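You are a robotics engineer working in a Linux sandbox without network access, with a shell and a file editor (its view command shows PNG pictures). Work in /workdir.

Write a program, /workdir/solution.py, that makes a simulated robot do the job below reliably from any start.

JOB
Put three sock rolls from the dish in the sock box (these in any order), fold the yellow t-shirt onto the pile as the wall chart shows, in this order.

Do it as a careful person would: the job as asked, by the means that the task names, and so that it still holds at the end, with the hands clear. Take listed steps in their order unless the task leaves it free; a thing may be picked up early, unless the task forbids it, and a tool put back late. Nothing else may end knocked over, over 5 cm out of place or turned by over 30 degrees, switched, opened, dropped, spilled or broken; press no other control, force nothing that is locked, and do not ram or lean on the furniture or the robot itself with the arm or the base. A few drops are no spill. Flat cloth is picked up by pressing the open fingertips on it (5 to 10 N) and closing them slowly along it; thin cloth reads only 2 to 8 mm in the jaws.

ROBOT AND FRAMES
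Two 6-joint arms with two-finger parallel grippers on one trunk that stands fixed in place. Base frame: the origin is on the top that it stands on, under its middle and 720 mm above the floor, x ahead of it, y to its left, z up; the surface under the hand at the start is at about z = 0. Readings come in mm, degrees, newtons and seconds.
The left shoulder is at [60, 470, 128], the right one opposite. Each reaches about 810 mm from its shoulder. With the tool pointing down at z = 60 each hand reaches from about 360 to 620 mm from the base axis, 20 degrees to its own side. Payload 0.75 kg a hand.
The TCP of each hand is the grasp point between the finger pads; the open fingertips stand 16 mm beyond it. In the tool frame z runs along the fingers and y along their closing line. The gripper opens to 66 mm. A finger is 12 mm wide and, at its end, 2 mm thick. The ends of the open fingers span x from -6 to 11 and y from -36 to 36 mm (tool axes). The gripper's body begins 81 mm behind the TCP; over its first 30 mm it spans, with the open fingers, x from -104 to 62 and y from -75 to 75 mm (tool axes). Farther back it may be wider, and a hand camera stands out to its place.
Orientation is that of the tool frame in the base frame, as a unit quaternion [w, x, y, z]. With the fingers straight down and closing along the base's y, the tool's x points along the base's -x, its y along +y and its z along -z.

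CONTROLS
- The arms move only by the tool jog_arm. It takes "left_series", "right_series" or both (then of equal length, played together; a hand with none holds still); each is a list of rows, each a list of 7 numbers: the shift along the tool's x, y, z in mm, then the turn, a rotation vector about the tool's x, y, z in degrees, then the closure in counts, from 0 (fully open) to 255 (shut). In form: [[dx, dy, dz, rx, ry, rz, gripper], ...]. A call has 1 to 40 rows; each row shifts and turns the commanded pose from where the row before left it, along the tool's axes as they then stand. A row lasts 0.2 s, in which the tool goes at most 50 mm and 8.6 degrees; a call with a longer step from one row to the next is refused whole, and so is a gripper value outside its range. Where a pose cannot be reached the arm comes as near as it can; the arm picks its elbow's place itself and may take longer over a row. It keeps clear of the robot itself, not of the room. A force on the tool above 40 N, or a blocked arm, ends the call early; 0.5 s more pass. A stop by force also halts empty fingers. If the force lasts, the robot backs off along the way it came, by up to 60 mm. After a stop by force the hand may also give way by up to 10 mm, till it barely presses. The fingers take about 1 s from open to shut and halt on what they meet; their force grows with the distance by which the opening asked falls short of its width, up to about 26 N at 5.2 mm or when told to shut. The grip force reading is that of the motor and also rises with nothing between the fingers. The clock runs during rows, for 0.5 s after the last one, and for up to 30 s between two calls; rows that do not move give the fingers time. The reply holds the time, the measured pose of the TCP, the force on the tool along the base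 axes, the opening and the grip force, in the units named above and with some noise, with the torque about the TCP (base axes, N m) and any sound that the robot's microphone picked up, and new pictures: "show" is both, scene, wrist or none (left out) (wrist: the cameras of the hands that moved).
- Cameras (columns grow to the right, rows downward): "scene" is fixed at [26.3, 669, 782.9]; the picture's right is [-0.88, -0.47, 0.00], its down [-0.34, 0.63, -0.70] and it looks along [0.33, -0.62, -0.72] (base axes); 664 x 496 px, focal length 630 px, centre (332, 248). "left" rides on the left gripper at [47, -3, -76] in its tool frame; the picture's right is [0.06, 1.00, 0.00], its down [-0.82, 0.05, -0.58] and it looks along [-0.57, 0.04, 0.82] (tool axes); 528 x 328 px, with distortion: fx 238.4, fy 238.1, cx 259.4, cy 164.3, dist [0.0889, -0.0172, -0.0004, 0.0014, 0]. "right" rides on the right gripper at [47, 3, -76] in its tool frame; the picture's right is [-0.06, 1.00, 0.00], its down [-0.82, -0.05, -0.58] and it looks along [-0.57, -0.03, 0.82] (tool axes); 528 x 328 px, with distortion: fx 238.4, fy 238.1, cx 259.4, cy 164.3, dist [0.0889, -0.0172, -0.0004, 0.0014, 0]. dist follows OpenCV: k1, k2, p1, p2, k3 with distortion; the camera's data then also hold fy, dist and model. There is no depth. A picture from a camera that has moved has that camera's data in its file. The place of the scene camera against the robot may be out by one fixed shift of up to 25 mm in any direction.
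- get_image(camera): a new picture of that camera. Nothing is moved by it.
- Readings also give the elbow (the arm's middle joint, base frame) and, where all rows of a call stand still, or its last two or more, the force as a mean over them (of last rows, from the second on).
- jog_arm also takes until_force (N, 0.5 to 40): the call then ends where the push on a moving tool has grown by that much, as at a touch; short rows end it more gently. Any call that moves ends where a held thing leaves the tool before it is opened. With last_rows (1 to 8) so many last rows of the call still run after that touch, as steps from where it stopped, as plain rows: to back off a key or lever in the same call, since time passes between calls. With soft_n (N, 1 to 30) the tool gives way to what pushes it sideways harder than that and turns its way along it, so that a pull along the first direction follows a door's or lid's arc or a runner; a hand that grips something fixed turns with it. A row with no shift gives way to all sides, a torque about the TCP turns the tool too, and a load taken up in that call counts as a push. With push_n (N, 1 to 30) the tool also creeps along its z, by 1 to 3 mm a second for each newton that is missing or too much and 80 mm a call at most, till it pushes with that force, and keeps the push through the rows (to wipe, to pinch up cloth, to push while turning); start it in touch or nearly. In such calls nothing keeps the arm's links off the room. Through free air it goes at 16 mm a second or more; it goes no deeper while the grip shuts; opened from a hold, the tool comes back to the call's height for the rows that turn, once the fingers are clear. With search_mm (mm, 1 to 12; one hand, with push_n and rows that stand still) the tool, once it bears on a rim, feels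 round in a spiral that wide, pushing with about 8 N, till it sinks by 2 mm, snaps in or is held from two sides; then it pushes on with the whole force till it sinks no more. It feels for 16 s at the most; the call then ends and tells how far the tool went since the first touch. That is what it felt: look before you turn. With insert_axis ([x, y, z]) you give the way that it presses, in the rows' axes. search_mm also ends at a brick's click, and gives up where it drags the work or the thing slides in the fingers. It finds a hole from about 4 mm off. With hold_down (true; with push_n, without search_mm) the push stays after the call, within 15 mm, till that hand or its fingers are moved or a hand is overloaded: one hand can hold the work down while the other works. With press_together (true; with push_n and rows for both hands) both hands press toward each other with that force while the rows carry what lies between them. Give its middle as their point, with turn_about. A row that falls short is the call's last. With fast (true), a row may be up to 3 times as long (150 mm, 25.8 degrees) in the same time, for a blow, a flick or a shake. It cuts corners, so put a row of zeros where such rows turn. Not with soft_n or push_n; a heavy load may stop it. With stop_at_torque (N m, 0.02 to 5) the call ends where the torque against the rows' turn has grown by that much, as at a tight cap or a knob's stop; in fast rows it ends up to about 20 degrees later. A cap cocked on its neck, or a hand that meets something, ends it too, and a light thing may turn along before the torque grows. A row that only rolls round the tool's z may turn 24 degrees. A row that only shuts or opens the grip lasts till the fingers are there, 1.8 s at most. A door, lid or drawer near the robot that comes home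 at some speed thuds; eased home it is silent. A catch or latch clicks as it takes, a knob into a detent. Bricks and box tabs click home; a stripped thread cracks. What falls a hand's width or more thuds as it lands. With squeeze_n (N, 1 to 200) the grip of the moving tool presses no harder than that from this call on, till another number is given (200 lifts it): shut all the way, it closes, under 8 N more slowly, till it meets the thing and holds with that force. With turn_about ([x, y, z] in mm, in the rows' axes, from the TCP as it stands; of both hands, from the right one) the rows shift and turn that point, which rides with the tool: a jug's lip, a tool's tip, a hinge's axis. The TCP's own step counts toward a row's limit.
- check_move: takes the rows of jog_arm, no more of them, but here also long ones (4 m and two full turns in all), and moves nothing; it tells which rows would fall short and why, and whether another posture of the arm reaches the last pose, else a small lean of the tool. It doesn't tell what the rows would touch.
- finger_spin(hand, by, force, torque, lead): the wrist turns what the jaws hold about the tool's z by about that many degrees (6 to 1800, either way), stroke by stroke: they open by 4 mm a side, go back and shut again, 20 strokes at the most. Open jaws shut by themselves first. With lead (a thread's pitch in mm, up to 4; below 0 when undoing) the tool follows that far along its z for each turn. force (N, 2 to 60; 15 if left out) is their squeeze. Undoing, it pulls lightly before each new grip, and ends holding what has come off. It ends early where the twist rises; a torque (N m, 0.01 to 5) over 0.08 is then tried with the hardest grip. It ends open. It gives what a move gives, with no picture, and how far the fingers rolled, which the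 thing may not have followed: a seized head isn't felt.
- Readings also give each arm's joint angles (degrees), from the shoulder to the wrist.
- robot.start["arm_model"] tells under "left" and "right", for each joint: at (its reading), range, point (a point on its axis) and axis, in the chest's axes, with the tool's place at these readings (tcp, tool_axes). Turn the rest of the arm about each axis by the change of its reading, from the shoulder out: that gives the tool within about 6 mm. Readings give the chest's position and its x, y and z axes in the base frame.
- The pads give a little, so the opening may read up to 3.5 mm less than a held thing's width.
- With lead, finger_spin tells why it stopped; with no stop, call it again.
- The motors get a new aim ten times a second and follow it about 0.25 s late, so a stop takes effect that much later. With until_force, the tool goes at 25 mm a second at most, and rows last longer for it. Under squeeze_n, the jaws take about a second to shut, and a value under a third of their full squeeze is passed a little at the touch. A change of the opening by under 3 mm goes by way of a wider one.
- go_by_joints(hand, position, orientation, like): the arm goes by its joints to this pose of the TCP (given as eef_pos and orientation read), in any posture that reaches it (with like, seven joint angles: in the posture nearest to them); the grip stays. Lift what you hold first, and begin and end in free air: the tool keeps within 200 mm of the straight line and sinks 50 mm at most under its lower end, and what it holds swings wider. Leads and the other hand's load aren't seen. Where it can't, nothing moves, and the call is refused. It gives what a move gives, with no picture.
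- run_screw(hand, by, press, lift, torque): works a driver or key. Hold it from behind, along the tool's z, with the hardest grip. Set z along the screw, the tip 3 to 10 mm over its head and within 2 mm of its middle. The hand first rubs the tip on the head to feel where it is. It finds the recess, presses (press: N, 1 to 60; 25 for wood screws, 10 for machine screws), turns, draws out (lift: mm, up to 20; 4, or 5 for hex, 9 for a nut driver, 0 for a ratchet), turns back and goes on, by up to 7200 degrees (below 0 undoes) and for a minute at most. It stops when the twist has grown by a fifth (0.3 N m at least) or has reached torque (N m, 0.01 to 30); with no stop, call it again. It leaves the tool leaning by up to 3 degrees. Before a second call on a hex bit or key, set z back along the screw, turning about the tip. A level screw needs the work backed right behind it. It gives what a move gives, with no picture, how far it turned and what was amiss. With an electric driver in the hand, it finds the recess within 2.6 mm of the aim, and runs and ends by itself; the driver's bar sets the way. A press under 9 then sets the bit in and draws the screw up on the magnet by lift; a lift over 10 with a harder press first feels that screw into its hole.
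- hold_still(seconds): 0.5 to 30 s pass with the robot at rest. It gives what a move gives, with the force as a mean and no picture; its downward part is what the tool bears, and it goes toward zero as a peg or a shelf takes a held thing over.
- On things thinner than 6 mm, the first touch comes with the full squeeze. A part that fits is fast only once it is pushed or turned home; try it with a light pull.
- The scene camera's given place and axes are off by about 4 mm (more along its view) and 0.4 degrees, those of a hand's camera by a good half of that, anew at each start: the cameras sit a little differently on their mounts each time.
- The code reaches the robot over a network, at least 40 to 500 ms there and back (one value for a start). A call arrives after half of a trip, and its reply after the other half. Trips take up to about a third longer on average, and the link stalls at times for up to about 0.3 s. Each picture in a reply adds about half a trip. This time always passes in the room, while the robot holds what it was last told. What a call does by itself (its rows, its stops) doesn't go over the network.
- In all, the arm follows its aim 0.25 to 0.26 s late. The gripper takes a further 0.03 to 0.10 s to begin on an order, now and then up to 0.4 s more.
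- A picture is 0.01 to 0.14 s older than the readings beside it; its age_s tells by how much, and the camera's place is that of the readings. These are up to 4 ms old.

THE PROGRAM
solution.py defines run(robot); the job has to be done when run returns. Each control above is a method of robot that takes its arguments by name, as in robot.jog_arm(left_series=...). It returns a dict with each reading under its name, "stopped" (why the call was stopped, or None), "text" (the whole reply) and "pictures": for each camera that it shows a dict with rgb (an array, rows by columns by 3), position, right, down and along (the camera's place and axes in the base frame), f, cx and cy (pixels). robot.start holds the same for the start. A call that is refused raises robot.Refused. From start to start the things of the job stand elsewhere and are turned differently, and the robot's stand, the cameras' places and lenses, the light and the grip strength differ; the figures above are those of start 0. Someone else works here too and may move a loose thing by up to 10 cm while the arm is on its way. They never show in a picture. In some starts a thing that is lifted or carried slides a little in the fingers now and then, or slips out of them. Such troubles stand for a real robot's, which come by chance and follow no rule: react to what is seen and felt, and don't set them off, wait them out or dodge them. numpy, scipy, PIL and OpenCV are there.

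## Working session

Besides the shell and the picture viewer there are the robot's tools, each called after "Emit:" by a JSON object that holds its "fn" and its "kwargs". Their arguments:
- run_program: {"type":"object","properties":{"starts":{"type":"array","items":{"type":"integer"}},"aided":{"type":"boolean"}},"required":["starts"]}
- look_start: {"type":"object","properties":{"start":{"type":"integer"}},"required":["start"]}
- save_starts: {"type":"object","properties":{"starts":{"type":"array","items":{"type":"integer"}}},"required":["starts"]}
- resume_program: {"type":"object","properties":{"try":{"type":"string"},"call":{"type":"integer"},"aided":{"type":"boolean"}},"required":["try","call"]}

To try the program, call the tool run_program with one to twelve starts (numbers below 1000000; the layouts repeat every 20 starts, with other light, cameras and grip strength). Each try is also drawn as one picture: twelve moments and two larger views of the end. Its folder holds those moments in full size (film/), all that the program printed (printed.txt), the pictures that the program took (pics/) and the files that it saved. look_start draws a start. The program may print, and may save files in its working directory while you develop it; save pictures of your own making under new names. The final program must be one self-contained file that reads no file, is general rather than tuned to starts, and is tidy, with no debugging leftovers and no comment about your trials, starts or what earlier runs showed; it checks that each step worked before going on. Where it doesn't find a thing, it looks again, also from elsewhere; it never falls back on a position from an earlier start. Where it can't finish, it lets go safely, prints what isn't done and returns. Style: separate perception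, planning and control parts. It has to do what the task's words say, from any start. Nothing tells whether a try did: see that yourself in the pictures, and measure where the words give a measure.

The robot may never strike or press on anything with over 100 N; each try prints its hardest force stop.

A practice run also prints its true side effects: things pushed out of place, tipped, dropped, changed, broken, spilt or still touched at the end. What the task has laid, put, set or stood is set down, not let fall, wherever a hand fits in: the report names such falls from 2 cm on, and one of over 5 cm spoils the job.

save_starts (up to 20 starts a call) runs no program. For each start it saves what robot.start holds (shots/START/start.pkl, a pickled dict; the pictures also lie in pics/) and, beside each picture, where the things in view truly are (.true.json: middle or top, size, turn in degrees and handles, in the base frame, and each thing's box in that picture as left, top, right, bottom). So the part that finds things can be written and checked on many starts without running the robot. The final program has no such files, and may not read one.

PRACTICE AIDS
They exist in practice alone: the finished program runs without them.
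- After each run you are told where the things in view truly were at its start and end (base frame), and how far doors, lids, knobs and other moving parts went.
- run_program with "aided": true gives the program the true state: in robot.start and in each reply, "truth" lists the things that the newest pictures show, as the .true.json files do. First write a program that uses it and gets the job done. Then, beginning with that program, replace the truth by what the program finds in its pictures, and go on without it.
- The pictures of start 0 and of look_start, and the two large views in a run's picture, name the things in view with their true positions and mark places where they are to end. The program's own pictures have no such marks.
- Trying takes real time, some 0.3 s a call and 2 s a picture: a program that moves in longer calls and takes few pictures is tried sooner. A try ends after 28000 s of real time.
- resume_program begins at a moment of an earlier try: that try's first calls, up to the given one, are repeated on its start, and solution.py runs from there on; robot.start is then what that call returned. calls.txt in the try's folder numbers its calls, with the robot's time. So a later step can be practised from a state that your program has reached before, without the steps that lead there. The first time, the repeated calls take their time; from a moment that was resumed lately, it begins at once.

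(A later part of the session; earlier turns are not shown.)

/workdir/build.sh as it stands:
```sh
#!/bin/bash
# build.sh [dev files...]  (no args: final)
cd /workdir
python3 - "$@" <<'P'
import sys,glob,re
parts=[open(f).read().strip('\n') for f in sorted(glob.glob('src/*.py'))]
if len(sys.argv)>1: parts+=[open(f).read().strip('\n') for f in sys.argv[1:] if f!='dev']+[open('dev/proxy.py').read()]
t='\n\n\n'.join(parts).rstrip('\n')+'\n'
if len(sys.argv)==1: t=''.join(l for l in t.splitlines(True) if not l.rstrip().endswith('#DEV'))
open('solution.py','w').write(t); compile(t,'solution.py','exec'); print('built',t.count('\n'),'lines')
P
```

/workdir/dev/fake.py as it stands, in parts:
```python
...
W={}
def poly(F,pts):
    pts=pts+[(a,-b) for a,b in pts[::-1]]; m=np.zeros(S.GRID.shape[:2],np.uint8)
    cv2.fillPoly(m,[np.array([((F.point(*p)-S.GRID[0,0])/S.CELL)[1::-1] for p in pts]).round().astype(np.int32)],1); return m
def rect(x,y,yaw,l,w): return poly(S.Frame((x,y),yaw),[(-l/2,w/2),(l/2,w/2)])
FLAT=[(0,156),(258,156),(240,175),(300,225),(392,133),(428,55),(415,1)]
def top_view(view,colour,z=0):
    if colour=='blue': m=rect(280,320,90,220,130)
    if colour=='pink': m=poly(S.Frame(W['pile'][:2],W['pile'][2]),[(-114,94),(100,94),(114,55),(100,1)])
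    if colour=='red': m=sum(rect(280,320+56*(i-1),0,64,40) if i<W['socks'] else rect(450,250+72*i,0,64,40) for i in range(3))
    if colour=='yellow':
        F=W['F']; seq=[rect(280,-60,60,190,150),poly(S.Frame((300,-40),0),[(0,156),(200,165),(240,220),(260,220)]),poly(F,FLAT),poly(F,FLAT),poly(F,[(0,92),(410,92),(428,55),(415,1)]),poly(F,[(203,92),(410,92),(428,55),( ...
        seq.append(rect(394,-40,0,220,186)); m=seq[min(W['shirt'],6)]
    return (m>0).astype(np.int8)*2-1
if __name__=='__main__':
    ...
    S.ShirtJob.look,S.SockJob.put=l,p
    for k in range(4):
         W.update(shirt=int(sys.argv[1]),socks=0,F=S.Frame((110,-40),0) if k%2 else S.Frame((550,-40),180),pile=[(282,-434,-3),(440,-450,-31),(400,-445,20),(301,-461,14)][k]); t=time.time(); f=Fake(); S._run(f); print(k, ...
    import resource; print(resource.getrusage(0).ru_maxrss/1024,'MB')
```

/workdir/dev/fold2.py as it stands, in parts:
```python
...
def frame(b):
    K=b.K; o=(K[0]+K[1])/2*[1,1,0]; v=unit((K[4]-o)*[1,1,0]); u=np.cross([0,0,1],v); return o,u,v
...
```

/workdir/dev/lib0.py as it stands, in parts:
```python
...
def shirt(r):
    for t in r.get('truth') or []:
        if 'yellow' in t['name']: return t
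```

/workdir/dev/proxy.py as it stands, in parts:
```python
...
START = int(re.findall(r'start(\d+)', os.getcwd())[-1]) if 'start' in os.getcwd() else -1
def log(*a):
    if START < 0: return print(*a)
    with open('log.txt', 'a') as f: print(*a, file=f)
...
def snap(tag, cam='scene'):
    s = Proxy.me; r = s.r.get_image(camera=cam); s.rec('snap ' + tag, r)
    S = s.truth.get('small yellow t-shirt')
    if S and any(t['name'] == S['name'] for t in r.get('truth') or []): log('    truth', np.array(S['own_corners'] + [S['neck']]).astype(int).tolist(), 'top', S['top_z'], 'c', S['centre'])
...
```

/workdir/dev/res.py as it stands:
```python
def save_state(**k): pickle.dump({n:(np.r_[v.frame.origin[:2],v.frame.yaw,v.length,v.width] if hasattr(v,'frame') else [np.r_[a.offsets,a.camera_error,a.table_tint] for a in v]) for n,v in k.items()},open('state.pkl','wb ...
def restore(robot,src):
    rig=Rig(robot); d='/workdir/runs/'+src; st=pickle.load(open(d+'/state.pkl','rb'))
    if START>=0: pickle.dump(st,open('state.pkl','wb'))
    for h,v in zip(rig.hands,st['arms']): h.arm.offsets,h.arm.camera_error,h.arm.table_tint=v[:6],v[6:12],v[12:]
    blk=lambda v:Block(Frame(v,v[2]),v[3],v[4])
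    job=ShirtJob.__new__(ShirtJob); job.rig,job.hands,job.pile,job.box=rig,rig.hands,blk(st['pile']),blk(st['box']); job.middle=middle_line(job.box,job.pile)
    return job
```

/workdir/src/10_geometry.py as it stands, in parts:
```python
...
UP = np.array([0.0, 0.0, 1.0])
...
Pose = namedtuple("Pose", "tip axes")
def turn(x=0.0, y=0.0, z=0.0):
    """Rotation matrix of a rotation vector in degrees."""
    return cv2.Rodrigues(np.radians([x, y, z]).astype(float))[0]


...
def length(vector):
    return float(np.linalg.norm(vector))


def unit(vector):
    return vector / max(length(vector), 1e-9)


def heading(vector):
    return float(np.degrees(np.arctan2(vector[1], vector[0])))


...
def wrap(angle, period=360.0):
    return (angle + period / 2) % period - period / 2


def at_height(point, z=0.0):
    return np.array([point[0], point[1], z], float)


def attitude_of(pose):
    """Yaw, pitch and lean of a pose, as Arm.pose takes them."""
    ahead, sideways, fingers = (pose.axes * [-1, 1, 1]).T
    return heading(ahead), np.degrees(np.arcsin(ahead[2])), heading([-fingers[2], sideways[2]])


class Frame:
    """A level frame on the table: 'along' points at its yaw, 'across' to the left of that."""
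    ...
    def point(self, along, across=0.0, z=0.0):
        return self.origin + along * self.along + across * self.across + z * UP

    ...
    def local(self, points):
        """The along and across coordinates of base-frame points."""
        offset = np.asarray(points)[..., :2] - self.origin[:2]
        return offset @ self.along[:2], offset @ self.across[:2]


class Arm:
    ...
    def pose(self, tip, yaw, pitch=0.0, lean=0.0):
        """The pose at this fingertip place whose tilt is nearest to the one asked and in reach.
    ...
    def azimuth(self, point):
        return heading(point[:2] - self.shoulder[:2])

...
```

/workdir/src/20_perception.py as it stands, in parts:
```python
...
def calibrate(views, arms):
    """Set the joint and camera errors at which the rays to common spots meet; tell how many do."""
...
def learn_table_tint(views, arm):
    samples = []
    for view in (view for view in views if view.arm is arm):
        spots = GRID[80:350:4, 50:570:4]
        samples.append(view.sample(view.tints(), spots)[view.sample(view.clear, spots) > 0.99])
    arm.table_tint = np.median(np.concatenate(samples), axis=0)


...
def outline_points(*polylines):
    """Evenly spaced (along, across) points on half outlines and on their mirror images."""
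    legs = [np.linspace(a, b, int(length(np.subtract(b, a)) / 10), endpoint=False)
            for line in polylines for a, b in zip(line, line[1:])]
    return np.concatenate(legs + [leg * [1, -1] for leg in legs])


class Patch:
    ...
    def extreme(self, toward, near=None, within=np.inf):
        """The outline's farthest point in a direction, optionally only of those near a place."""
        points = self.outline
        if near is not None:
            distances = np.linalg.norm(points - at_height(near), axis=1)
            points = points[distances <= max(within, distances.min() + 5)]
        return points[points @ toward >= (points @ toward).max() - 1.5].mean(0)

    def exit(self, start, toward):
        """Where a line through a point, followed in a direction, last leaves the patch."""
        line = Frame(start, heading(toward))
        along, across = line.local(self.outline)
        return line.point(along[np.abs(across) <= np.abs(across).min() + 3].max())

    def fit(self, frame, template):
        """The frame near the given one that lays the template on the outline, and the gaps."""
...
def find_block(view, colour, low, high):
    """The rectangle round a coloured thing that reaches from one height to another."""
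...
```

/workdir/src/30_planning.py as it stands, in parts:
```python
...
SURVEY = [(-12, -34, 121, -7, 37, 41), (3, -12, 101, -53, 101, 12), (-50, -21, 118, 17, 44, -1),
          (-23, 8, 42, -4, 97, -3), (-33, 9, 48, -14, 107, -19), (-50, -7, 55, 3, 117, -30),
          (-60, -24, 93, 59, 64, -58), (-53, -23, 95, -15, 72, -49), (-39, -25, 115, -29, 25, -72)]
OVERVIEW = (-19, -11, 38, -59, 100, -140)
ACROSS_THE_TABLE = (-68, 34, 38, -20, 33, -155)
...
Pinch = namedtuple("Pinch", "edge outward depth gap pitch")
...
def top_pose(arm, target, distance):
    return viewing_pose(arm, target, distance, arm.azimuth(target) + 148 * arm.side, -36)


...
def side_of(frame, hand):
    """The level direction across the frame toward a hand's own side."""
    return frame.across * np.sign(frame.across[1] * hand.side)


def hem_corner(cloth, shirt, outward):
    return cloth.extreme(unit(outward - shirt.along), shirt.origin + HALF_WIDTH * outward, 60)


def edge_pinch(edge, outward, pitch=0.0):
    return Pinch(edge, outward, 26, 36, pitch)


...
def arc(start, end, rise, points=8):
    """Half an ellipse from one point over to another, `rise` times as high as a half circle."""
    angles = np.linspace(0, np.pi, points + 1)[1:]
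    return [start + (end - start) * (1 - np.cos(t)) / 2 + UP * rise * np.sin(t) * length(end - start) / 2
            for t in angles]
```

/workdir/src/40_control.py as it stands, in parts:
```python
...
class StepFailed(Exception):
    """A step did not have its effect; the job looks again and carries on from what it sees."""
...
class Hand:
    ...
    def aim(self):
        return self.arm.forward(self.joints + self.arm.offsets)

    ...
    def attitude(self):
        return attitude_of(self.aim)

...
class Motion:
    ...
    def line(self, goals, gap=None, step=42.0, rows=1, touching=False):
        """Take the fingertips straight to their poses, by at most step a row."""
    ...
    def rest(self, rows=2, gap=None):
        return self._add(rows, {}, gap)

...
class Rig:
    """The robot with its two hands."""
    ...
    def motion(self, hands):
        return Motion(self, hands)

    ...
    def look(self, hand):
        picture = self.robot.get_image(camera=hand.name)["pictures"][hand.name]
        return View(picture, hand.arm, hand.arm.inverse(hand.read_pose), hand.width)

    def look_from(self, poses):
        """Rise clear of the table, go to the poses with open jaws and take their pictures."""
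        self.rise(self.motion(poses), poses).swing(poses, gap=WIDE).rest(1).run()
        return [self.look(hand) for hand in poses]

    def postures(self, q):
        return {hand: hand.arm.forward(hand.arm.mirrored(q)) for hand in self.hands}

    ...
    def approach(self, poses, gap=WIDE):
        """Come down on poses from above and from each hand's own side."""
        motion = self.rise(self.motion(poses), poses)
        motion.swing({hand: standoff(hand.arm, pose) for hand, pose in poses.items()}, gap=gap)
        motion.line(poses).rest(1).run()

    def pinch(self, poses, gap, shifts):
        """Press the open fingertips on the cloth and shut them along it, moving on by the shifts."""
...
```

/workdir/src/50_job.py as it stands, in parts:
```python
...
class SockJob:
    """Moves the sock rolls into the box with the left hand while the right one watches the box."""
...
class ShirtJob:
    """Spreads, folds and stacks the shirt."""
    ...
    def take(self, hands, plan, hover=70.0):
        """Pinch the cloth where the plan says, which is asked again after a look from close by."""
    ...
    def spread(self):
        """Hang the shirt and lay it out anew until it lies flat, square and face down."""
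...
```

```bash
cd /workdir && cat > dev/x3.py <<'E'
P=dict(fs=88,fh=81,zs=38,zh=20)
def cheat_face(job,shirt):
    if START<0: return True
    snap('face'); S=job.rig.robot.truth['small yellow t-shirt']; c=np.array(S['own_corners'])
    down=np.cross(S['neck']-c[0],c[1]-c[0])[2]>0; log('FACEDOWN',down,*shirt.origin[:2].round(1),round(shirt.yaw,1)); return down
def side_pose(arm,tip,inward,tilt,camera,roll=0.0):
    fingers=turn(*tilt*np.cross(inward,UP))@-UP
    x=np.cos(np.radians(roll))*camera-np.sin(np.radians(roll))*unit(UP+inward-((UP+inward)@fingers)*fingers)
    return arm.pose(tip,*attitude_of(Pose(tip,np.c_[x,np.cross(fingers,x),fingers])))
def edge_fold(job,hand,plan,goal,z,stroke):
    rig=job.rig; pinch=job.take([hand],plan)[hand]
    start=hand.aim.tip; end=at_height(goal(start),z); yaw=hand.attitude[0]; inward=-pinch.outward
    m=rig.motion([hand])
    for p in arc(start,end,.8,6): m.line({hand:hand.arm.pose(p,yaw)},step=32)
    m.run()
    m=rig.motion([hand]).line({hand:hand.arm.pose(end+inward*stroke,yaw)},gap=50,rows=4)
    m.line({hand:hand.arm.pose(end+inward*(stroke+15)+UP*25,yaw)},step=15).line({hand:hand.arm.pose(end+UP*90,yaw)}).run()
def sides(job,S):
    c0=job.cloth
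    for h in job.hands:
        o=side_of(S,h); tip=c0.extreme(unit(o+.25*S.along),S.point(320)+200*o,110); U=lambda p:(p-S.origin)@o; log('sleeve',U(tip),S.local(tip)[0])
        edge_fold(job,h,lambda h:edge_pinch(job.cloth.extreme(unit(o+.25*S.along),tip,40)-6*S.along,o),lambda s:s-o*2*(U(s)-P['fs']),P['zs'],12)
        edge_fold(job,h,lambda h:edge_pinch(job.cloth.exit(hem_corner(job.cloth,S,o)+20*S.along-30*o,o),o),lambda s:S.point(20)+o*(2*P['fh']-120),P['zh'],18)
        job.rig.motion([h]).line({h:h.arm.pose(at_height([330,job.middle+270*h.side],200),h.attitude[0])}).run()
    job.look()
def strip(job,S):
    F,g=job.cloth.fit(S,outline_points([(0,0),(0,92),(400,92)],[(415,0),(428,55)])); a,c=F.local(job.cloth.outline)
    log('STRIP',F.origin,round(F.yaw,1),g.mean().round(1),'len',np.array([a.min(),a.max()]),np.array([(v,c[abs(a-v)<6].min(),c[abs(a-v)<6].max()) for v in(15,100,200,300,385) if a.min()<v<a.max()]).round().astype(int).tolist()); return F
def scoop(job,edges,camera,tilt,gap,depth,z=0):
    rig=job.rig; s,c=np.sin(np.radians(tilt)),np.cos(np.radians(tilt)); drift={h:np.zeros(3) for h in edges}
    def at(d,h,g): return {H:side_pose(H.arm,at_height(p,z+h+s*g/2)+i*(d+c*g/2)-drift[H],i,tilt,camera) for H,(p,i) in edges.items()}
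    rig.approach(at(-16,45,gap),gap=gap)
    rig.motion(edges).line(at(-10,14,gap),step=14).rest(1).run()
    drift={h:np.clip(h.tip-h.aim.tip,-7,7) for h in edges}
    rig.motion(edges).line(at(-3,-1,gap),step=8).rest(1).run()
    rig.motion(edges).line(at(depth,2,0),gap=0,rows=6,touching=True).rest().run(squeeze_n=200); [rig.look(h) for h in edges]
    if not all(h.holds for h in edges): raise StepFailed('scoop missed')
def release(job,out,gap=24,far=24):
    m=job.rig.motion(out); go=lambda d,z:{h:h.arm.pose(h.aim.tip+d*out[h]+UP*z,*h.attitude) for h in out}
    m.line(go(4,6),gap=gap,rows=3).line(go(far,8),step=12).line(go(1.5*far,70),step=25).run()
def roll_over(job,out,path,u,camera,tag):
    rig=job.rig; H=job.hands; m=rig.motion(H)
    for k,(p,roll,tilt,du) in enumerate(path):
        m.line({h:side_pose(h.arm,p+(u[h]+du)*out[h],-out[h],tilt,camera,roll) for h in H},step=35)
        if k in(len(path)//2,len(path)-1): m.run(); snap(tag); m=rig.motion(H)
    release(job,out)
def end_over(job,out,path,u,way,tag):
    rig=job.rig; H=job.hands; m=rig.motion(H)
    for k,(p,roll,_,du) in enumerate(path):
        m.line({h:h.arm.pose(p+(u[h]+du)*out[h],heading(-out[h]),30,-h.side*np.sign(way[0])*20*max(0,roll/90-1)) for h in H},step=35)
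        if k in(len(path)//2,len(path)-1): m.run(); snap(tag); m=rig.motion(H)
    release(job,{h:way for h in H},30,34)
def hem_up(job,F):
    H=job.hands; out={h:side_of(F,h) for h in H}; v=P['hemv']
    if P['hem']=='side':
        E={h:job.cloth.exit(F.point(20),out[h]) for h in H}
        scoop(job,{h:(E[h],-out[h]) for h in H},F.along,28,30,10)
        A=arc(F.point(20,0,15),F.point(v-20,0,32),.85,10); w=length(E[H[0]]-E[H[1]])/2-10
        roll_over(job,out,[(F.point(20,0,20),0,45,0)]+[(p,18*(k+1),60 if k<9 else 50,3) for k,p in enumerate(A)],{h:w for h in H},F.along,'hem')
    else:
        job.take(H,lambda h:edge_pinch(job.cloth.exit(F.point(40)+60*out[h],-F.along),-F.along,30))
        A=arc(F.point(22,0,15),F.point(v-22,0,44),.85,10)
        end_over(job,out,[(p,18*(k+1),0,3) for k,p in enumerate(A)],{h:60 for h in H},F.along,'hem')
    job.look()
PACKET=outline_points([(-110,0),(-110,93),(92,93),(110,55),(100,0)])
def fit_packet(job,yaw):
    G,g=job.cloth.fit(Frame(job.cloth.centre,yaw),PACKET); a,c=G.local(job.cloth.outline); log('FIT',G.origin,round(G.yaw,1),g.mean().round(1),np.array([a.min(),a.max(),c.min(),c.max()])); return G
def spin(job,G,goal):
    rig=job.rig; h=rig.right; by=(goal.yaw-G.yaw)%360; yaw=h.arm.azimuth(G.origin)-35
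    at=lambda t,z:{h:h.arm.pose(G.origin+t*(goal.origin-G.origin)+z*UP,yaw+t*by)}
    rig.approach(at(0,75)); rig.motion([h]).line(at(0,1),step=14).rest().run(); m=rig.motion([h])
    for t in np.arange(1,13)/12:
        m.line(at(t,1))
        if t in(.5,1): m.run(); m=rig.motion([h])
    m.line(at(1,80),step=25).run(); job.look()
def turn_over(job,G,x):
    H=job.hands; out={h:side_of(G,h) for h in H}; a=G.local(job.cloth.outline)[0]; vf=G.local(job.cloth.exit(G.origin,-G.along))[0]+6; side=P['turn']=='side'
    if side:
        v=a.max()-48; E={h:job.cloth.exit(G.point(v),out[h]) for h in H}
        scoop(job,{h:(E[h],-out[h]) for h in H},-G.along,28,P['gap'],P['depth']); u={h:length(E[H[0]]-E[H[1]])/2-P['depth'] for h in H}
    else:
        p=job.take(H,lambda h:Pinch(job.cloth.exit(G.origin+66*out[h],G.along),G.along,36,44,30),hover=90); v=np.mean([G.local(h.aim.tip)[0] for h in H]); u={h:66 for h in H}
    R=v-vf; shift=(x-G.point(vf-110)[0])/G.along[0]; log('shift',shift,R); T=P['taut']; z=22 if side else 34
    path=[(G.point(v,0,22),0,45,T/2)]
    for t in(22,45,68,90): path.append((G.point(vf+R*np.cos(np.radians(t)),0,10+R*np.sin(np.radians(t))),t,60,T))
    path.append((G.point(vf+shift+25,0,R+12),100,60,T))
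    for t in(112,135,158): path.append((G.point(vf+shift+25+(R+35)*np.cos(np.radians(t)),0,20+(R-10)*np.sin(np.radians(t))),t+8,60,T))
    path+=[(G.point(vf+shift-R-6,0,z+26),170,55,T),(G.point(vf+shift-R,0,z),175,45,T)]
    if side: roll_over(job,out,path,u,-G.along,'turn')
    else: end_over(job,out,path,u,-G.along,'turn')
    job.look()
def drag(job,G):
    rig=job.rig; h=rig.right; pile=job.pile.frame
    rig.look_from({h:top_pose(h.arm,G.point(0,0,30),400)})
    e=job.cloth.exit(G.point(-4),-G.across)
    scoop(job,{h:(e,G.across)},-G.along,28,P['gap'],P['depth']+4)
    s=h.aim.tip; a,c=G.local(s); end=pile.point(a,c); w=90-c; via=pile.point(a,c+w+70); D=length(via-at_height(s)); m=rig.motion([h])
    m.line({h:side_pose(h.arm,at_height(s,25),G.across,45,-G.along)})
    for left,z,tilt,cut in[(w+70,50,45,0),(w+20,90,45,0),(w-40,P['high'],45,0),(55,P['high']-8,40,1),(12,84,20,1),(0,68,10,1)]:
        m.line({h:side_pose(h.arm,end+pile.across*left+z*UP,pile.across,tilt,-pile.along)},step=22)
        if cut:
            m.run(); m=rig.motion([h])
            if left==55: rig.look_from({rig.left:rig.postures(ACROSS_THE_TABLE)[rig.left]})
            else: rig.look(rig.left)
            snap('drag')
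    release(job,{h:-pile.across},28,14); result(job)
def result(job):
    rig=job.rig; h=rig.right; pile=job.pile.frame; rig.look(rig.left); rig.look_from({rig.left:rig.postures(OVERVIEW)[rig.left]})
    v,=rig.look_from({h:top_pose(h.arm,pile.point(0,0,40),400)}); snap('end')
    b=find_block(v,'yellow',46,70); log('RESULT',b and (np.array([*pile.local(b.frame.origin),wrap(b.frame.yaw-pile.yaw,180),*b[1:]])))
def fold(job,S):
    sides(job,S); F=strip(job,S); hem_up(job,F); G=fit_packet(job,F.yaw)
    if G.along[0]>0: spin(job,G,Frame((270,job.middle-30),180)); G=fit_packet(job,180)
    turn_over(job,G,np.clip(job.pile.frame.point(0,200)[0],270,440)); drag(job,fit_packet(job,G.yaw+180))
def run(robot):
    k=START%12
    P.update(shoulder=k%3,hem=['side','end'][k%2],turn=['side','side','end'][k//2%3],gap=[40,50][k//6],depth=[10,14][k//6],taut=[6,12][k//2%2],high=[95,115][k%2])
    P['hemv']=404 if P['turn']=='side' else 414; globals()['SHOULDER_HOLD']=[0,100,128][k%3]; log('P',P)
    rig=Rig(robot); views=[]
    for q in SURVEY+[OVERVIEW]: views+=rig.look_from(rig.postures(q))
    arms=[h.arm for h in rig.hands]; log('calib',calibrate(views,arms),*[np.r_[a.offsets,a.camera_error] for a in arms])
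    for a in arms: learn_table_tint(views,a); log(a.table_tint*100)
    socks=SockJob(rig); log('SOCKS',socks.run())
    job=ShirtJob(rig,socks.box)
    if START>=0: save_state(arms=arms,pile=job.pile,box=socks.box)
    fold(job,job.spread())
E
./build.sh dev/res.py dev/x3.py && python3 - <<'E'
t=open('/workdir/dev/fake.py').read()
i=t.index("        F=W['F']; seq="); j=t.index("    return (m>0)")
t=t[:i]+'''        F=W['F']; seq=[rect(280,-60,60,190,150),poly(S.Frame((300,-40),0),[(0,156),(200,165),(240,220),(260,220)]),poly(F,FLAT)]+[poly(F,FLAT)]*bool(getattr(S,'P',{}).get('shoulder'))+[poly(F,[(0,92),(410,92),(428,55),(415,1)]),poly(F,[(203,92),(410,92),(428,55),(415,1)])]
        seq+=[rect(270,-70,0,220,186)]*(F.yaw==0)+[rect(394,-40,0,220,186)]; m=seq[min(W['shirt'],len(seq)-1)]
'''+t[j:]
t=t.replace("for k in range(4):\n         W.update(","for k in range(6):\n         S.START=-[12,11,10,9,8,7][k]; k=[0,1,3,2,1,0][k]; W.update(").replace("(110,-40)","(135,-40)").replace("(550,-40)","(572,-40)")
open('/workdir/dev/fake.py','w').write(t)
E
python3 dev/fake.py -1 2>&1 | tail -40
```

```text
built 1281 lines
0 sim 361.7999999999998 cpu 4.285096883773804
1 sim 420.99999999999983 cpu 5.136725187301636
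3 sim 424.99999999999966 cpu 5.27297568321228
2 sim 359.3999999999997 cpu 4.542571067810059
1 sim 422.5999999999998 cpu 5.472949743270874
0 sim 394.19999999999976 cpu 5.029705047607422
128.04296875 MB
```

Emit:
{"fn": "run_program", "kwargs": {"starts": [52,53,54,55,56,57,58,59,60,61,62,63], "aided": true}}

```text
start 52: the program ran to its end; ended at 393 s after 201 calls; force stops 0; side effects: none; picture: runs/011_start52/film.png
truly, at the start (base frame, mm): sock roll middle [471.0, 398.0, 22.0], turned -102.0 degrees; sock box top [284.0, 339.0, 4.0], turned -91.0 degrees; sock roll middle [465.0, 326.0, 22.0], turned -95.0 degrees; sock roll middle [459.0, 254.0, 22.0], turned -88.0 degrees; small yellow t-shirt middle [288.0, -51.0, 32.0], its own corners (two of the hem, then the upper outer ends) [[209.0, -55.0, 1.0], [281.0, -47.0, 1.0], [337.0, -149.0, 1.0], [233.0, 26.0, 1.0]], the middle of its top edge [372.0, -73.0, 5.0], 21% lying open; folded pink t-shirt middle [369.0, -439.0, 31.0], turned -107.0 degrees; folded blue t-shirt middle [376.0, -449.0, 10.0], turned -109.0 degrees; sock box middle [284.0, 339.0, 28.0], turned -91.0 degrees; dish middle [465.0, 326.0, 8.0], turned -95.0 degrees
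truly, at the end (base frame, mm): sock roll middle [284.0, 285.0, 22.0], turned -92.0 degrees; sock box top [284.0, 340.0, 4.0], turned -91.0 degrees; sock roll middle [284.0, 339.0, 22.0], turned -90.0 degrees; sock roll middle [285.0, 393.0, 22.0], turned -90.0 degrees; small yellow t-shirt middle [344.0, 1.0, 26.0], its own corners (two of the hem, then the upper outer ends) [[364.0, 24.0, 2.0], [385.0, -9.0, 1.0], [330.0, -157.0, 18.0], [332.0, 109.0, 1.0]], the middle of its top edge [318.0, -55.0, 4.0], 23% lying open; folded pink t-shirt middle [369.0, -439.0, 31.0], turned -107.0 degrees; folded blue t-shirt middle [376.0, -449.0, 10.0], turned -109.0 degrees
Traceback (most recent call last):
  File "solution.py", line 1280, in run
    try: _run(Proxy(robot))
         ~~~~^^^^^^^^^^^^^^
  File "solution.py", line 1228, in run
    fold(job,job.spread())
             ~~~~~~~~~~^^
  File "solution.py", line 1085, in spread
    raise StepFailed("the shirt would not spread")
<run_path>.StepFailed: the shirt would not spread

start 53: the program ran to its end; ended at 293 s after 155 calls; force stops 0; side effects: none; picture: runs/011_start53/film.png
truly, at the start (base frame, mm): sock roll middle [430.0, 248.0, 22.0], turned -84.0 degrees; sock box top [284.0, 287.0, 4.0], turned -88.0 degrees; sock roll middle [431.0, 320.0, 22.0], turned -91.0 degrees; sock roll middle [432.0, 392.0, 22.0], turned -98.0 degrees; small yellow t-shirt middle [282.0, -69.0, 32.0], its own corners (two of the hem, then the upper outer ends) [[361.0, -65.0, 1.0], [289.0, -73.0, 1.0], [233.0, 29.0, 1.0], [337.0, -146.0, 1.0]], the middle of its top edge [198.0, -47.0, 5.0], 20% lying open; folded pink t-shirt middle [432.0, -445.0, 31.0], turned -89.0 degrees; folded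 blue t-shirt middle [443.0, -453.0, 10.0], turned -92.0 degrees; sock box middle [284.0, 287.0, 28.0], turned -88.0 degrees; dish middle [431.0, 320.0, 8.0], turned -91.0 degrees
truly, at the end (base frame, mm): sock roll middle [282.0, 286.0, 22.0], turned -89.0 degrees; sock roll middle [279.0, 341.0, 22.0], turned -89.0 degrees; small yellow t-shirt middle [352.0, -90.0, 7.0], its own corners (two of the hem, then the upper outer ends) [[126.0, -226.0, 8.0], [156.0, 53.0, 16.0], [411.0, -54.0, 26.0], [430.0, -225.0, 1.0]], the middle of its top edge [544.0, -53.0, 2.0], 73% lying open; sock box middle [284.0, 286.0, 28.0], turned -88.0 degrees; dish middle [429.0, 321.0, 8.0], turned -91.0 degrees
rm.pose(end+UP*90,yaw)}).run()
    ~~~~~~~~~~~~~~~~~~~~~~~~~~~~~~~~~~~~~~~~~~~~~~~~~~~~~~~~~~~~~~~~~~~~~~~~~~~~~~~~~~~~~~~~~~~~~~~~~~~~~~~~~~~~~~~~~~~~^^
  File "solution.py", line 779, in run
    raise StepFailed(stop if blocked else "the hold has slipped")
<run_path>.StepFailed: stopped in row 8 (left hand): the arm was blocked (hand on the other arm); the commanded pose is now the measured one

start 54: the program ran to its end; ended at 202 s after 121 calls; force stops 0; side effects: small tee is still touched; picture: runs/011_start54/film.png
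truly, at the start (base frame, mm): sock roll middle [450.0, 327.0, 22.0], turned -97.0 degrees; sock box top [289.0, 328.0, 4.0], turned -91.0 degrees; sock roll middle [442.0, 255.0, 22.0], turned -90.0 degrees; sock roll middle [459.0, 398.0, 22.0], turned -104.0 degrees; small yellow t-shirt middle [282.0, -69.0, 32.0], its own corners (two of the hem, then the upper outer ends) [[361.0, -65.0, 1.0], [289.0, -73.0, 1.0], [233.0, 29.0, 1.0], [337.0, -146.0, 1.0]], the middle of its top edge [198.0, -47.0, 5.0], 20% lying open; folded pink t-shirt middle [402.0, -434.0, 31.0], turned -121.0 degrees; folded blue t-shirt middle [405.0, -442.0, 10.0], turned -123.0 degrees; sock box middle [289.0, 328.0, 28.0], turned -91.0 degrees; dish middle [450.0, 327.0, 8.0], turned -97.0 degrees
truly, at the end (base frame, mm): sock roll middle [284.0, 269.0, 22.0], turned -91.0 degrees; sock box top [289.0, 327.0, 4.0], turned -91.0 degrees; sock roll middle [288.0, 325.0, 22.0], turned -91.0 degrees; sock roll middle [287.0, 379.0, 22.0], turned -91.0 degrees; small yellow t-shirt middle [362.0, -35.0, 13.0], its own corners (two of the hem, then the upper outer ends) [[124.0, -177.0, 6.0], [174.0, 142.0, 2.0], [464.0, 58.0, 42.0], [432.0, -174.0, 1.0]], the middle of its top edge [543.0, -14.0, 5.0], 79% lying open; dish middle [450.0, 327.0, 8.0], turned -97.0 degrees; sock box middle [289.0, 327.0, 28.0], turned -91.0 degrees
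ng,o),lambda s:s-o*2*(U(s)-P['fs']),P['zs'],12)
    ~~~~~~~~~^^^^^^^^^^^^^^^^^^^^^^^^^^^^^^^^^^^^^^^^^^^^^^^^^^^^^^^^^^^^^^^^^^^^^^^^^^^^^^^^^^^^^^^^^^^^^^^^^^^^^^^^^^^^^^^^^^^^^^^^^^^^^^^
  File "solution.py", line 1117, in edge_fold
    m.run()
    ~~~~~^^
  File "solution.py", line 779, in run
    raise StepFailed(stop if blocked else "the hold has slipped")
<run_path>.StepFailed: out of reach

start 55: the program ran to its end; ended at 404 s after 190 calls; force stops 0; side effects: none; picture: runs/011_start55/film.png
truly, at the start (base frame, mm): sock roll middle [452.0, 256.0, 22.0], turned -85.0 degrees; sock box top [284.0, 330.0, 4.0], turned -97.0 degrees; sock roll middle [457.0, 400.0, 22.0], turned -99.0 degrees; sock roll middle [454.0, 328.0, 22.0], turned -92.0 degrees; small yellow t-shirt middle [282.0, -69.0, 32.0], its own corners (two of the hem, then the upper outer ends) [[361.0, -65.0, 1.0], [289.0, -73.0, 1.0], [233.0, 29.0, 1.0], [337.0, -146.0, 1.0]], the middle of its top edge [198.0, -47.0, 5.0], 20% lying open; folded pink t-shirt middle [295.0, -441.0, 31.0], turned -68.0 degrees; folded blue t-shirt middle [308.0, -444.0, 10.0], turned -70.0 degrees; sock box middle [284.0, 330.0, 28.0], turned -97.0 degrees; dish middle [454.0, 328.0, 8.0], turned -92.0 degrees
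truly, at the end (base frame, mm): sock roll middle [275.0, 272.0, 22.0], turned -97.0 degrees; sock roll middle [280.0, 329.0, 22.0], turned -97.0 degrees; sock roll middle [285.0, 383.0, 22.0], turned -97.0 degrees; small yellow t-shirt middle [336.0, -32.0, 23.0], its own corners (two of the hem, then the upper outer ends) [[272.0, 73.0, 3.0], [402.0, -54.0, 2.0], [320.0, 19.0, 5.0], [328.0, -177.0, 17.0]], the middle of its top edge [393.0, -22.0, 39.0], 26% lying open; folded pink t-shirt middle [295.0, -441.0, 31.0], turned -68.0 degrees; folded blue t-shirt middle [308.0, -444.0, 10.0], turned -70.0 degrees
Traceback (most recent call last):
  File "solution.py", line 1280, in run
    try: _run(Proxy(robot))
         ~~~~^^^^^^^^^^^^^^
  File "solution.py", line 1228, in run
    fold(job,job.spread())
             ~~~~~~~~~~^^
  File "solution.py", line 1085, in spread
    raise StepFailed("the shirt would not spread")
<run_path>.StepFailed: the shirt would not spread

start 56: the program ran to its end; ended at 331 s after 153 calls; force stops 1, the hardest at 46 N; side effects: small tee is still touched; picture: runs/011_start56/film.png
truly, at the start (base frame, mm): sock roll middle [443.0, 257.0, 22.0], turned -87.0 degrees; sock box top [279.0, 288.0, 4.0], turned -79.0 degrees; sock roll middle [448.0, 329.0, 22.0], turned -94.0 degrees; sock roll middle [452.0, 401.0, 22.0], turned -101.0 degrees; small yellow t-shirt middle [288.0, -51.0, 32.0], its own corners (two of the hem, then the upper outer ends) [[209.0, -55.0, 1.0], [281.0, -47.0, 1.0], [337.0, -149.0, 1.0], [233.0, 26.0, 1.0]], the middle of its top edge [372.0, -73.0, 5.0], 21% lying open; folded pink t-shirt middle [387.0, -443.0, 31.0], turned -80.0 degrees; folded blue t-shirt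 middle [400.0, -442.0, 10.0], turned -82.0 degrees; dish middle [448.0, 329.0, 8.0], turned -94.0 degrees; sock box middle [279.0, 288.0, 28.0], turned -79.0 degrees
truly, at the end (base frame, mm): sock roll middle [289.0, 234.0, 22.0], turned -79.0 degrees; sock box top [279.0, 288.0, 4.0], turned -79.0 degrees; sock roll middle [277.0, 287.0, 22.0], turned -79.0 degrees; sock roll middle [264.0, 340.0, 22.0], turned -78.0 degrees; small yellow t-shirt middle [358.0, -69.0, 10.0], its own corners (two of the hem, then the upper outer ends) [[584.0, 92.0, 2.0], [575.0, -225.0, 9.0], [259.0, -243.0, 1.0], [271.0, 54.0, 38.0]], the middle of its top edge [162.0, -60.0, 4.0], 86% lying open; sock box middle [279.0, 288.0, 28.0], turned -79.0 degrees; dish middle [446.0, 330.0, 8.0], turned -94.0 degrees
^^^^^^^^^^^^^^^^^
  File "solution.py", line 1117, in edge_fold
    m.run()
    ~~~~~^^
  File "solution.py", line 779, in run
    raise StepFailed(stop if blocked else "the hold has slipped")
<run_path>.StepFailed: stopped in row 8 (left hand): the force on the tool passed its limit at 46 N (the readings are from after the stop) (hand on the other arm); the commanded pose is now the measured one

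start 57: the program ran to its end; ended at 210 s after 120 calls; force stops 0; side effects: small tee is still touched; picture: runs/011_start57/film.png
truly, at the start (base frame, mm): sock roll middle [446.0, 257.0, 22.0], turned -89.0 degrees; sock box top [273.0, 311.0, 4.0], turned -99.0 degrees; sock roll middle [453.0, 329.0, 22.0], turned -96.0 degrees; sock roll middle [461.0, 400.0, 22.0], turned -103.0 degrees; small yellow t-shirt middle [282.0, -69.0, 32.0], its own corners (two of the hem, then the upper outer ends) [[361.0, -65.0, 1.0], [289.0, -73.0, 1.0], [233.0, 29.0, 1.0], [337.0, -146.0, 1.0]], the middle of its top edge [198.0, -47.0, 5.0], 20% lying open; folded pink t-shirt middle [410.0, -452.0, 31.0], turned -105.0 degrees; folded blue t-shirt middle [417.0, -463.0, 10.0], turned -108.0 degrees; sock box middle [273.0, 311.0, 28.0], turned -99.0 degrees; dish middle [453.0, 329.0, 8.0], turned -96.0 degrees
truly, at the end (base frame, mm): sock roll middle [260.0, 263.0, 22.0], turned -99.0 degrees; sock box top [273.0, 311.0, 4.0], turned -99.0 degrees; sock roll middle [267.0, 318.0, 22.0], turned -99.0 degrees; small yellow t-shirt middle [378.0, -61.0, 13.0], its own corners (two of the hem, then the upper outer ends) [[136.0, -203.0, 7.0], [199.0, 114.0, 8.0], [489.0, 45.0, 41.0], [441.0, -202.0, 1.0]], the middle of its top edge [550.0, -30.0, 4.0], 78% lying open; dish middle [452.0, 329.0, 8.0], turned -96.0 degrees; sock box middle [273.0, 311.0, 28.0], turned -99.0 degrees; folded pink t-shirt middle [410.0, -452.0, 31.0], turned -105.0 degrees
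ng,o),lambda s:s-o*2*(U(s)-P['fs']),P['zs'],12)
    ~~~~~~~~~^^^^^^^^^^^^^^^^^^^^^^^^^^^^^^^^^^^^^^^^^^^^^^^^^^^^^^^^^^^^^^^^^^^^^^^^^^^^^^^^^^^^^^^^^^^^^^^^^^^^^^^^^^^^^^^^^^^^^^^^^^^^^^^
  File "solution.py", line 1117, in edge_fold
    m.run()
    ~~~~~^^
  File "solution.py", line 779, in run
    raise StepFailed(stop if blocked else "the hold has slipped")
<run_path>.StepFailed: out of reach

start 58: the program ran to its end; ended at 388 s after 187 calls; force stops 0; side effects: none; picture: runs/011_start58/film.png
truly, at the start (base frame, mm): sock roll middle [431.0, 331.0, 22.0], turned -95.0 degrees; sock box top [274.0, 325.0, 4.0], turned -86.0 degrees; sock roll middle [425.0, 259.0, 22.0], turned -88.0 degrees; sock roll middle [437.0, 403.0, 22.0], turned -102.0 degrees; small yellow t-shirt middle [288.0, -51.0, 32.0], its own corners (two of the hem, then the upper outer ends) [[209.0, -55.0, 1.0], [281.0, -47.0, 1.0], [337.0, -149.0, 1.0], [233.0, 26.0, 1.0]], the middle of its top edge [372.0, -73.0, 5.0], 21% lying open; folded pink t-shirt middle [440.0, -449.0, 31.0], turned -94.0 degrees; folded blue t-shirt middle [449.0, -461.0, 10.0], turned -96.0 degrees; sock box middle [274.0, 325.0, 28.0], turned -86.0 degrees; dish middle [431.0, 331.0, 8.0], turned -95.0 degrees
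truly, at the end (base frame, mm): sock roll middle [276.0, 266.0, 22.0], turned -84.0 degrees; sock box top [274.0, 325.0, 4.0], turned -86.0 degrees; sock roll middle [271.0, 322.0, 22.0], turned -86.0 degrees; sock roll middle [269.0, 376.0, 22.0], turned -86.0 degrees; small yellow t-shirt middle [507.0, -67.0, 8.0], its own corners (two of the hem, then the upper outer ends) [[389.0, -62.0, 18.0], [532.0, -186.0, 36.0], [394.0, -251.0, 7.0], [552.0, 183.0, 1.0]], the middle of its top edge [384.0, 0.0, 3.0], 54% lying open; dish middle [430.0, 331.0, 8.0], turned -95.0 degrees; folded pink t-shirt middle [440.0, -449.0, 31.0], turned -94.0 degrees; folded blue t-shirt middle [449.0, -461.0, 10.0], turned -96.0 degrees; sock box middle [274.0, 325.0, 28.0], turned -86.0 degrees
Traceback (most recent call last):
  File "solution.py", line 1280, in run
    try: _run(Proxy(robot))
         ~~~~^^^^^^^^^^^^^^
  File "solution.py", line 1228, in run
    fold(job,job.spread())
             ~~~~~~~~~~^^
  File "solution.py", line 1085, in spread
    raise StepFailed("the shirt would not spread")
<run_path>.StepFailed: the shirt would not spread

start 59: the program ran to its end; ended at 317 s after 157 calls; force stops 0; side effects: none; picture: runs/011_start59/film.png
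truly, at the start (base frame, mm): sock roll middle [448.0, 328.0, 22.0], turned -84.0 degrees; sock box top [275.0, 291.0, 4.0], turned -99.0 degrees; sock roll middle [455.0, 256.0, 22.0], turned -77.0 degrees; sock roll middle [441.0, 400.0, 22.0], turned -91.0 degrees; small yellow t-shirt middle [282.0, -69.0, 32.0], its own corners (two of the hem, then the upper outer ends) [[361.0, -65.0, 1.0], [289.0, -73.0, 1.0], [233.0, 29.0, 1.0], [337.0, -146.0, 1.0]], the middle of its top edge [198.0, -47.0, 5.0], 20% lying open; folded pink t-shirt middle [405.0, -439.0, 31.0], turned -71.0 degrees; folded blue t-shirt middle [419.0, -440.0, 10.0], turned -74.0 degrees; sock box middle [275.0, 291.0, 28.0], turned -99.0 degrees; dish middle [448.0, 328.0, 8.0], turned -84.0 degrees
truly, at the end (base frame, mm): sock roll middle [264.0, 240.0, 22.0], turned -98.0 degrees; sock box top [275.0, 291.0, 4.0], turned -99.0 degrees; sock roll middle [273.0, 295.0, 22.0], turned -99.0 degrees; sock roll middle [280.0, 348.0, 22.0], turned -99.0 degrees; small yellow t-shirt middle [377.0, -77.0, 8.0], its own corners (two of the hem, then the upper outer ends) [[133.0, -218.0, 7.0], [198.0, 97.0, 9.0], [508.0, 22.0, 19.0], [441.0, -227.0, 1.0]], the middle of its top edge [551.0, -46.0, 3.0], 77% lying open; dish middle [446.0, 329.0, 8.0], turned -84.0 degrees; sock box middle [275.0, 291.0, 28.0], turned -99.0 degrees; folded pink t-shirt middle [405.0, -439.0, 31.0], turned -71.0 degrees; folded blue t-shirt middle [419.0, -440.0, 10.0], turned -74.0 degrees
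rm.pose(end+UP*90,yaw)}).run()
    ~~~~~~~~~~~~~~~~~~~~~~~~~~~~~~~~~~~~~~~~~~~~~~~~~~~~~~~~~~~~~~~~~~~~~~~~~~~~~~~~~~~~~~~~~~~~~~~~~~~~~~~~~~~~~~~~~~~~^^
  File "solution.py", line 779, in run
    raise StepFailed(stop if blocked else "the hold has slipped")
<run_path>.StepFailed: stopped in row 8 (left hand): the arm was blocked (hand on the other arm); the commanded pose is now the measured one

start 60: the program ran to its end; ended at 444 s after 221 calls; force stops 0; side effects: none; picture: runs/011_start60/film.png
truly, at the start (base frame, mm): sock roll middle [462.0, 398.0, 22.0], turned -106.0 degrees; sock box top [284.0, 294.0, 4.0], turned -88.0 degrees; sock roll middle [439.0, 255.0, 22.0], turned -92.0 degrees; sock roll middle [451.0, 327.0, 22.0], turned -99.0 degrees; small yellow t-shirt middle [288.0, -51.0, 32.0], its own corners (two of the hem, then the upper outer ends) [[209.0, -55.0, 1.0], [281.0, -47.0, 1.0], [337.0, -149.0, 1.0], [233.0, 26.0, 1.0]], the middle of its top edge [372.0, -73.0, 5.0], 21% lying open; folded pink t-shirt middle [382.0, -460.0, 31.0], turned -102.0 degrees; folded blue t-shirt middle [389.0, -473.0, 10.0], turned -105.0 degrees; sock box middle [284.0, 294.0, 28.0], turned -88.0 degrees; dish middle [451.0, 327.0, 8.0], turned -99.0 degrees
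truly, at the end (base frame, mm): sock roll middle [284.0, 235.0, 22.0], turned -88.0 degrees; sock box top [284.0, 294.0, 4.0], turned -88.0 degrees; sock roll middle [280.0, 291.0, 22.0], turned -87.0 degrees; sock roll middle [279.0, 345.0, 22.0], turned -88.0 degrees; small yellow t-shirt middle [414.0, -61.0, 5.0], its own corners (two of the hem, then the upper outer ends) [[633.0, 64.0, 18.0], [609.0, -217.0, 15.0], [305.0, -276.0, 6.0], [307.0, 157.0, 2.0]], the middle of its top edge [213.0, -53.0, 2.0], 93% lying open; folded pink t-shirt middle [382.0, -460.0, 31.0], turned -102.0 degrees; folded blue t-shirt middle [389.0, -473.0, 10.0], turned -105.0 degrees; dish middle [450.0, 327.0, 8.0], turned -99.0 degrees; sock box middle [284.0, 294.0, 28.0], turned -88.0 degrees
Traceback (most recent call last):
  File "solution.py", line 1280, in run
    try: _run(Proxy(robot))
         ~~~~^^^^^^^^^^^^^^
  File "solution.py", line 1228, in run
    fold(job,job.spread())
             ~~~~~~~~~~^^
  File "solution.py", line 1085, in spread
    raise StepFailed("the shirt would not spread")
<run_path>.StepFailed: the shirt would not spread

start 61: the program ran to its end; ended at 363 s after 202 calls; force stops 0; side effects: none; picture: runs/011_start61/film.png
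truly, at the start (base frame, mm): sock roll middle [456.0, 254.0, 22.0], turned -73.0 degrees; sock box top [271.0, 333.0, 4.0], turned -93.0 degrees; sock roll middle [432.0, 396.0, 22.0], turned -87.0 degrees; sock roll middle [444.0, 325.0, 22.0], turned -80.0 degrees; small yellow t-shirt middle [288.0, -51.0, 32.0], its own corners (two of the hem, then the upper outer ends) [[209.0, -55.0, 1.0], [281.0, -47.0, 1.0], [337.0, -149.0, 1.0], [233.0, 26.0, 1.0]], the middle of its top edge [372.0, -73.0, 5.0], 21% lying open; folded pink t-shirt middle [399.0, -445.0, 31.0], turned -72.0 degrees; folded blue t-shirt middle [412.0, -445.0, 10.0], turned -75.0 degrees; sock box middle [271.0, 333.0, 28.0], turned -93.0 degrees; dish middle [444.0, 325.0, 8.0], turned -80.0 degrees
truly, at the end (base frame, mm): sock roll middle [266.0, 277.0, 22.0], turned -93.0 degrees; sock box top [272.0, 333.0, 4.0], turned -93.0 degrees; sock roll middle [268.0, 334.0, 22.0], turned -93.0 degrees; sock roll middle [270.0, 388.0, 22.0], turned -93.0 degrees; small yellow t-shirt middle [502.0, 4.0, 9.0], its own corners (two of the hem, then the upper outer ends) [[564.0, -271.0, 8.0], [394.0, -136.0, 2.0], [395.0, 188.0, 14.0], [420.0, -18.0, 1.0]], the middle of its top edge [568.0, 176.0, 19.0], 51% lying open; dish middle [443.0, 325.0, 8.0], turned -80.0 degrees; folded pink t-shirt middle [399.0, -445.0, 31.0], turned -72.0 degrees; folded blue t-shirt middle [412.0, -445.0, 10.0], turned -75.0 degrees; sock box middle [272.0, 333.0, 28.0], turned -93.0 degrees
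Traceback (most recent call last):
  File "solution.py", line 1280, in run
    try: _run(Proxy(robot))
         ~~~~^^^^^^^^^^^^^^
  File "solution.py", line 1228, in run
    fold(job,job.spread())
             ~~~~~~~~~~^^
  File "solution.py", line 1085, in spread
    raise StepFailed("the shirt would not spread")
<run_path>.StepFailed: the shirt would not spread

start 62: the program ran to its end; ended at 288 s after 151 calls; force stops 0; side effects: small tee is still touched; picture: runs/011_start62/film.png
truly, at the start (base frame, mm): sock roll middle [430.0, 243.0, 22.0], turned -92.0 degrees; sock box top [285.0, 340.0, 4.0], turned -90.0 degrees; sock roll middle [442.0, 314.0, 22.0], turned -99.0 degrees; sock roll middle [454.0, 385.0, 22.0], turned -106.0 degrees; small yellow t-shirt middle [282.0, -69.0, 32.0], its own corners (two of the hem, then the upper outer ends) [[361.0, -65.0, 1.0], [289.0, -73.0, 1.0], [233.0, 29.0, 1.0], [337.0, -146.0, 1.0]], the middle of its top edge [198.0, -47.0, 5.0], 20% lying open; folded pink t-shirt middle [282.0, -434.0, 31.0], turned -93.0 degrees; folded blue t-shirt middle [287.0, -448.0, 10.0], turned -97.0 degrees; sock box middle [285.0, 340.0, 28.0], turned -90.0 degrees; dish middle [442.0, 314.0, 8.0], turned -99.0 degrees
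truly, at the end (base frame, mm): sock roll middle [282.0, 285.0, 22.0], turned -90.0 degrees; sock box top [285.0, 340.0, 4.0], turned -90.0 degrees; sock roll middle [279.0, 342.0, 22.0], turned -90.0 degrees; sock roll middle [280.0, 398.0, 22.0], turned -90.0 degrees; small yellow t-shirt middle [359.0, -24.0, 14.0], its own corners (two of the hem, then the upper outer ends) [[124.0, -167.0, 10.0], [175.0, 144.0, 7.0], [479.0, 81.0, 46.0], [424.0, -166.0, 1.0]], the middle of its top edge [546.0, -4.0, 3.0], 78% lying open; dish middle [441.0, 315.0, 8.0], turned -99.0 degrees; sock box middle [285.0, 340.0, 28.0], turned -90.0 degrees
ng,o),lambda s:s-o*2*(U(s)-P['fs']),P['zs'],12)
    ~~~~~~~~~^^^^^^^^^^^^^^^^^^^^^^^^^^^^^^^^^^^^^^^^^^^^^^^^^^^^^^^^^^^^^^^^^^^^^^^^^^^^^^^^^^^^^^^^^^^^^^^^^^^^^^^^^^^^^^^^^^^^^^^^^^^^^^^
  File "solution.py", line 1117, in edge_fold
    m.run()
    ~~~~~^^
  File "solution.py", line 779, in run
    raise StepFailed(stop if blocked else "the hold has slipped")
<run_path>.StepFailed: out of reach

start 63: the program ran to its end; ended at 284 s after 152 calls; force stops 1, the hardest at 41 N; side effects: small tee is still touched; picture: runs/011_start63/film.png
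truly, at the start (base frame, mm): sock roll middle [466.0, 246.0, 22.0], turned -82.0 degrees; sock box top [277.0, 336.0, 4.0], turned -96.0 degrees; sock roll middle [463.0, 390.0, 22.0], turned -96.0 degrees; sock roll middle [464.0, 318.0, 22.0], turned -89.0 degrees; small yellow t-shirt middle [288.0, -51.0, 32.0], its own corners (two of the hem, then the upper outer ends) [[209.0, -55.0, 1.0], [281.0, -47.0, 1.0], [337.0, -149.0, 1.0], [233.0, 26.0, 1.0]], the middle of its top edge [372.0, -73.0, 5.0], 21% lying open; folded pink t-shirt middle [420.0, -439.0, 31.0], turned -95.0 degrees; folded blue t-shirt middle [430.0, -453.0, 10.0], turned -98.0 degrees; sock box middle [277.0, 336.0, 28.0], turned -96.0 degrees; dish middle [464.0, 318.0, 8.0], turned -89.0 degrees
truly, at the end (base frame, mm): sock roll middle [267.0, 283.0, 22.0], turned -96.0 degrees; sock box top [277.0, 336.0, 4.0], turned -96.0 degrees; sock roll middle [270.0, 339.0, 22.0], turned -94.0 degrees; sock roll middle [275.0, 393.0, 22.0], turned -96.0 degrees; small yellow t-shirt middle [352.0, -52.0, 12.0], its own corners (two of the hem, then the upper outer ends) [[545.0, 131.0, 5.0], [576.0, -174.0, 11.0], [275.0, -231.0, 12.0], [301.0, -17.0, 81.0]], the middle of its top edge [149.0, -32.0, 3.0], 75% lying open; sock box middle [277.0, 336.0, 28.0], turned -96.0 degrees; dish middle [464.0, 318.0, 8.0], turned -89.0 degrees; folded pink t-shirt middle [420.0, -439.0, 31.0], turned -95.0 degrees
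^^^^^^^^^^^^^^^^
  File "solution.py", line 1117, in edge_fold
    m.run()
    ~~~~~^^
  File "solution.py", line 779, in run
    raise StepFailed(stop if blocked else "the hold has slipped")
<run_path>.StepFailed: stopped in row 12 (left hand): the force on the tool passed its limit at 41 N (the readings are from after the stop) (hand on the other arm); the commanded pose is now the measured one
```

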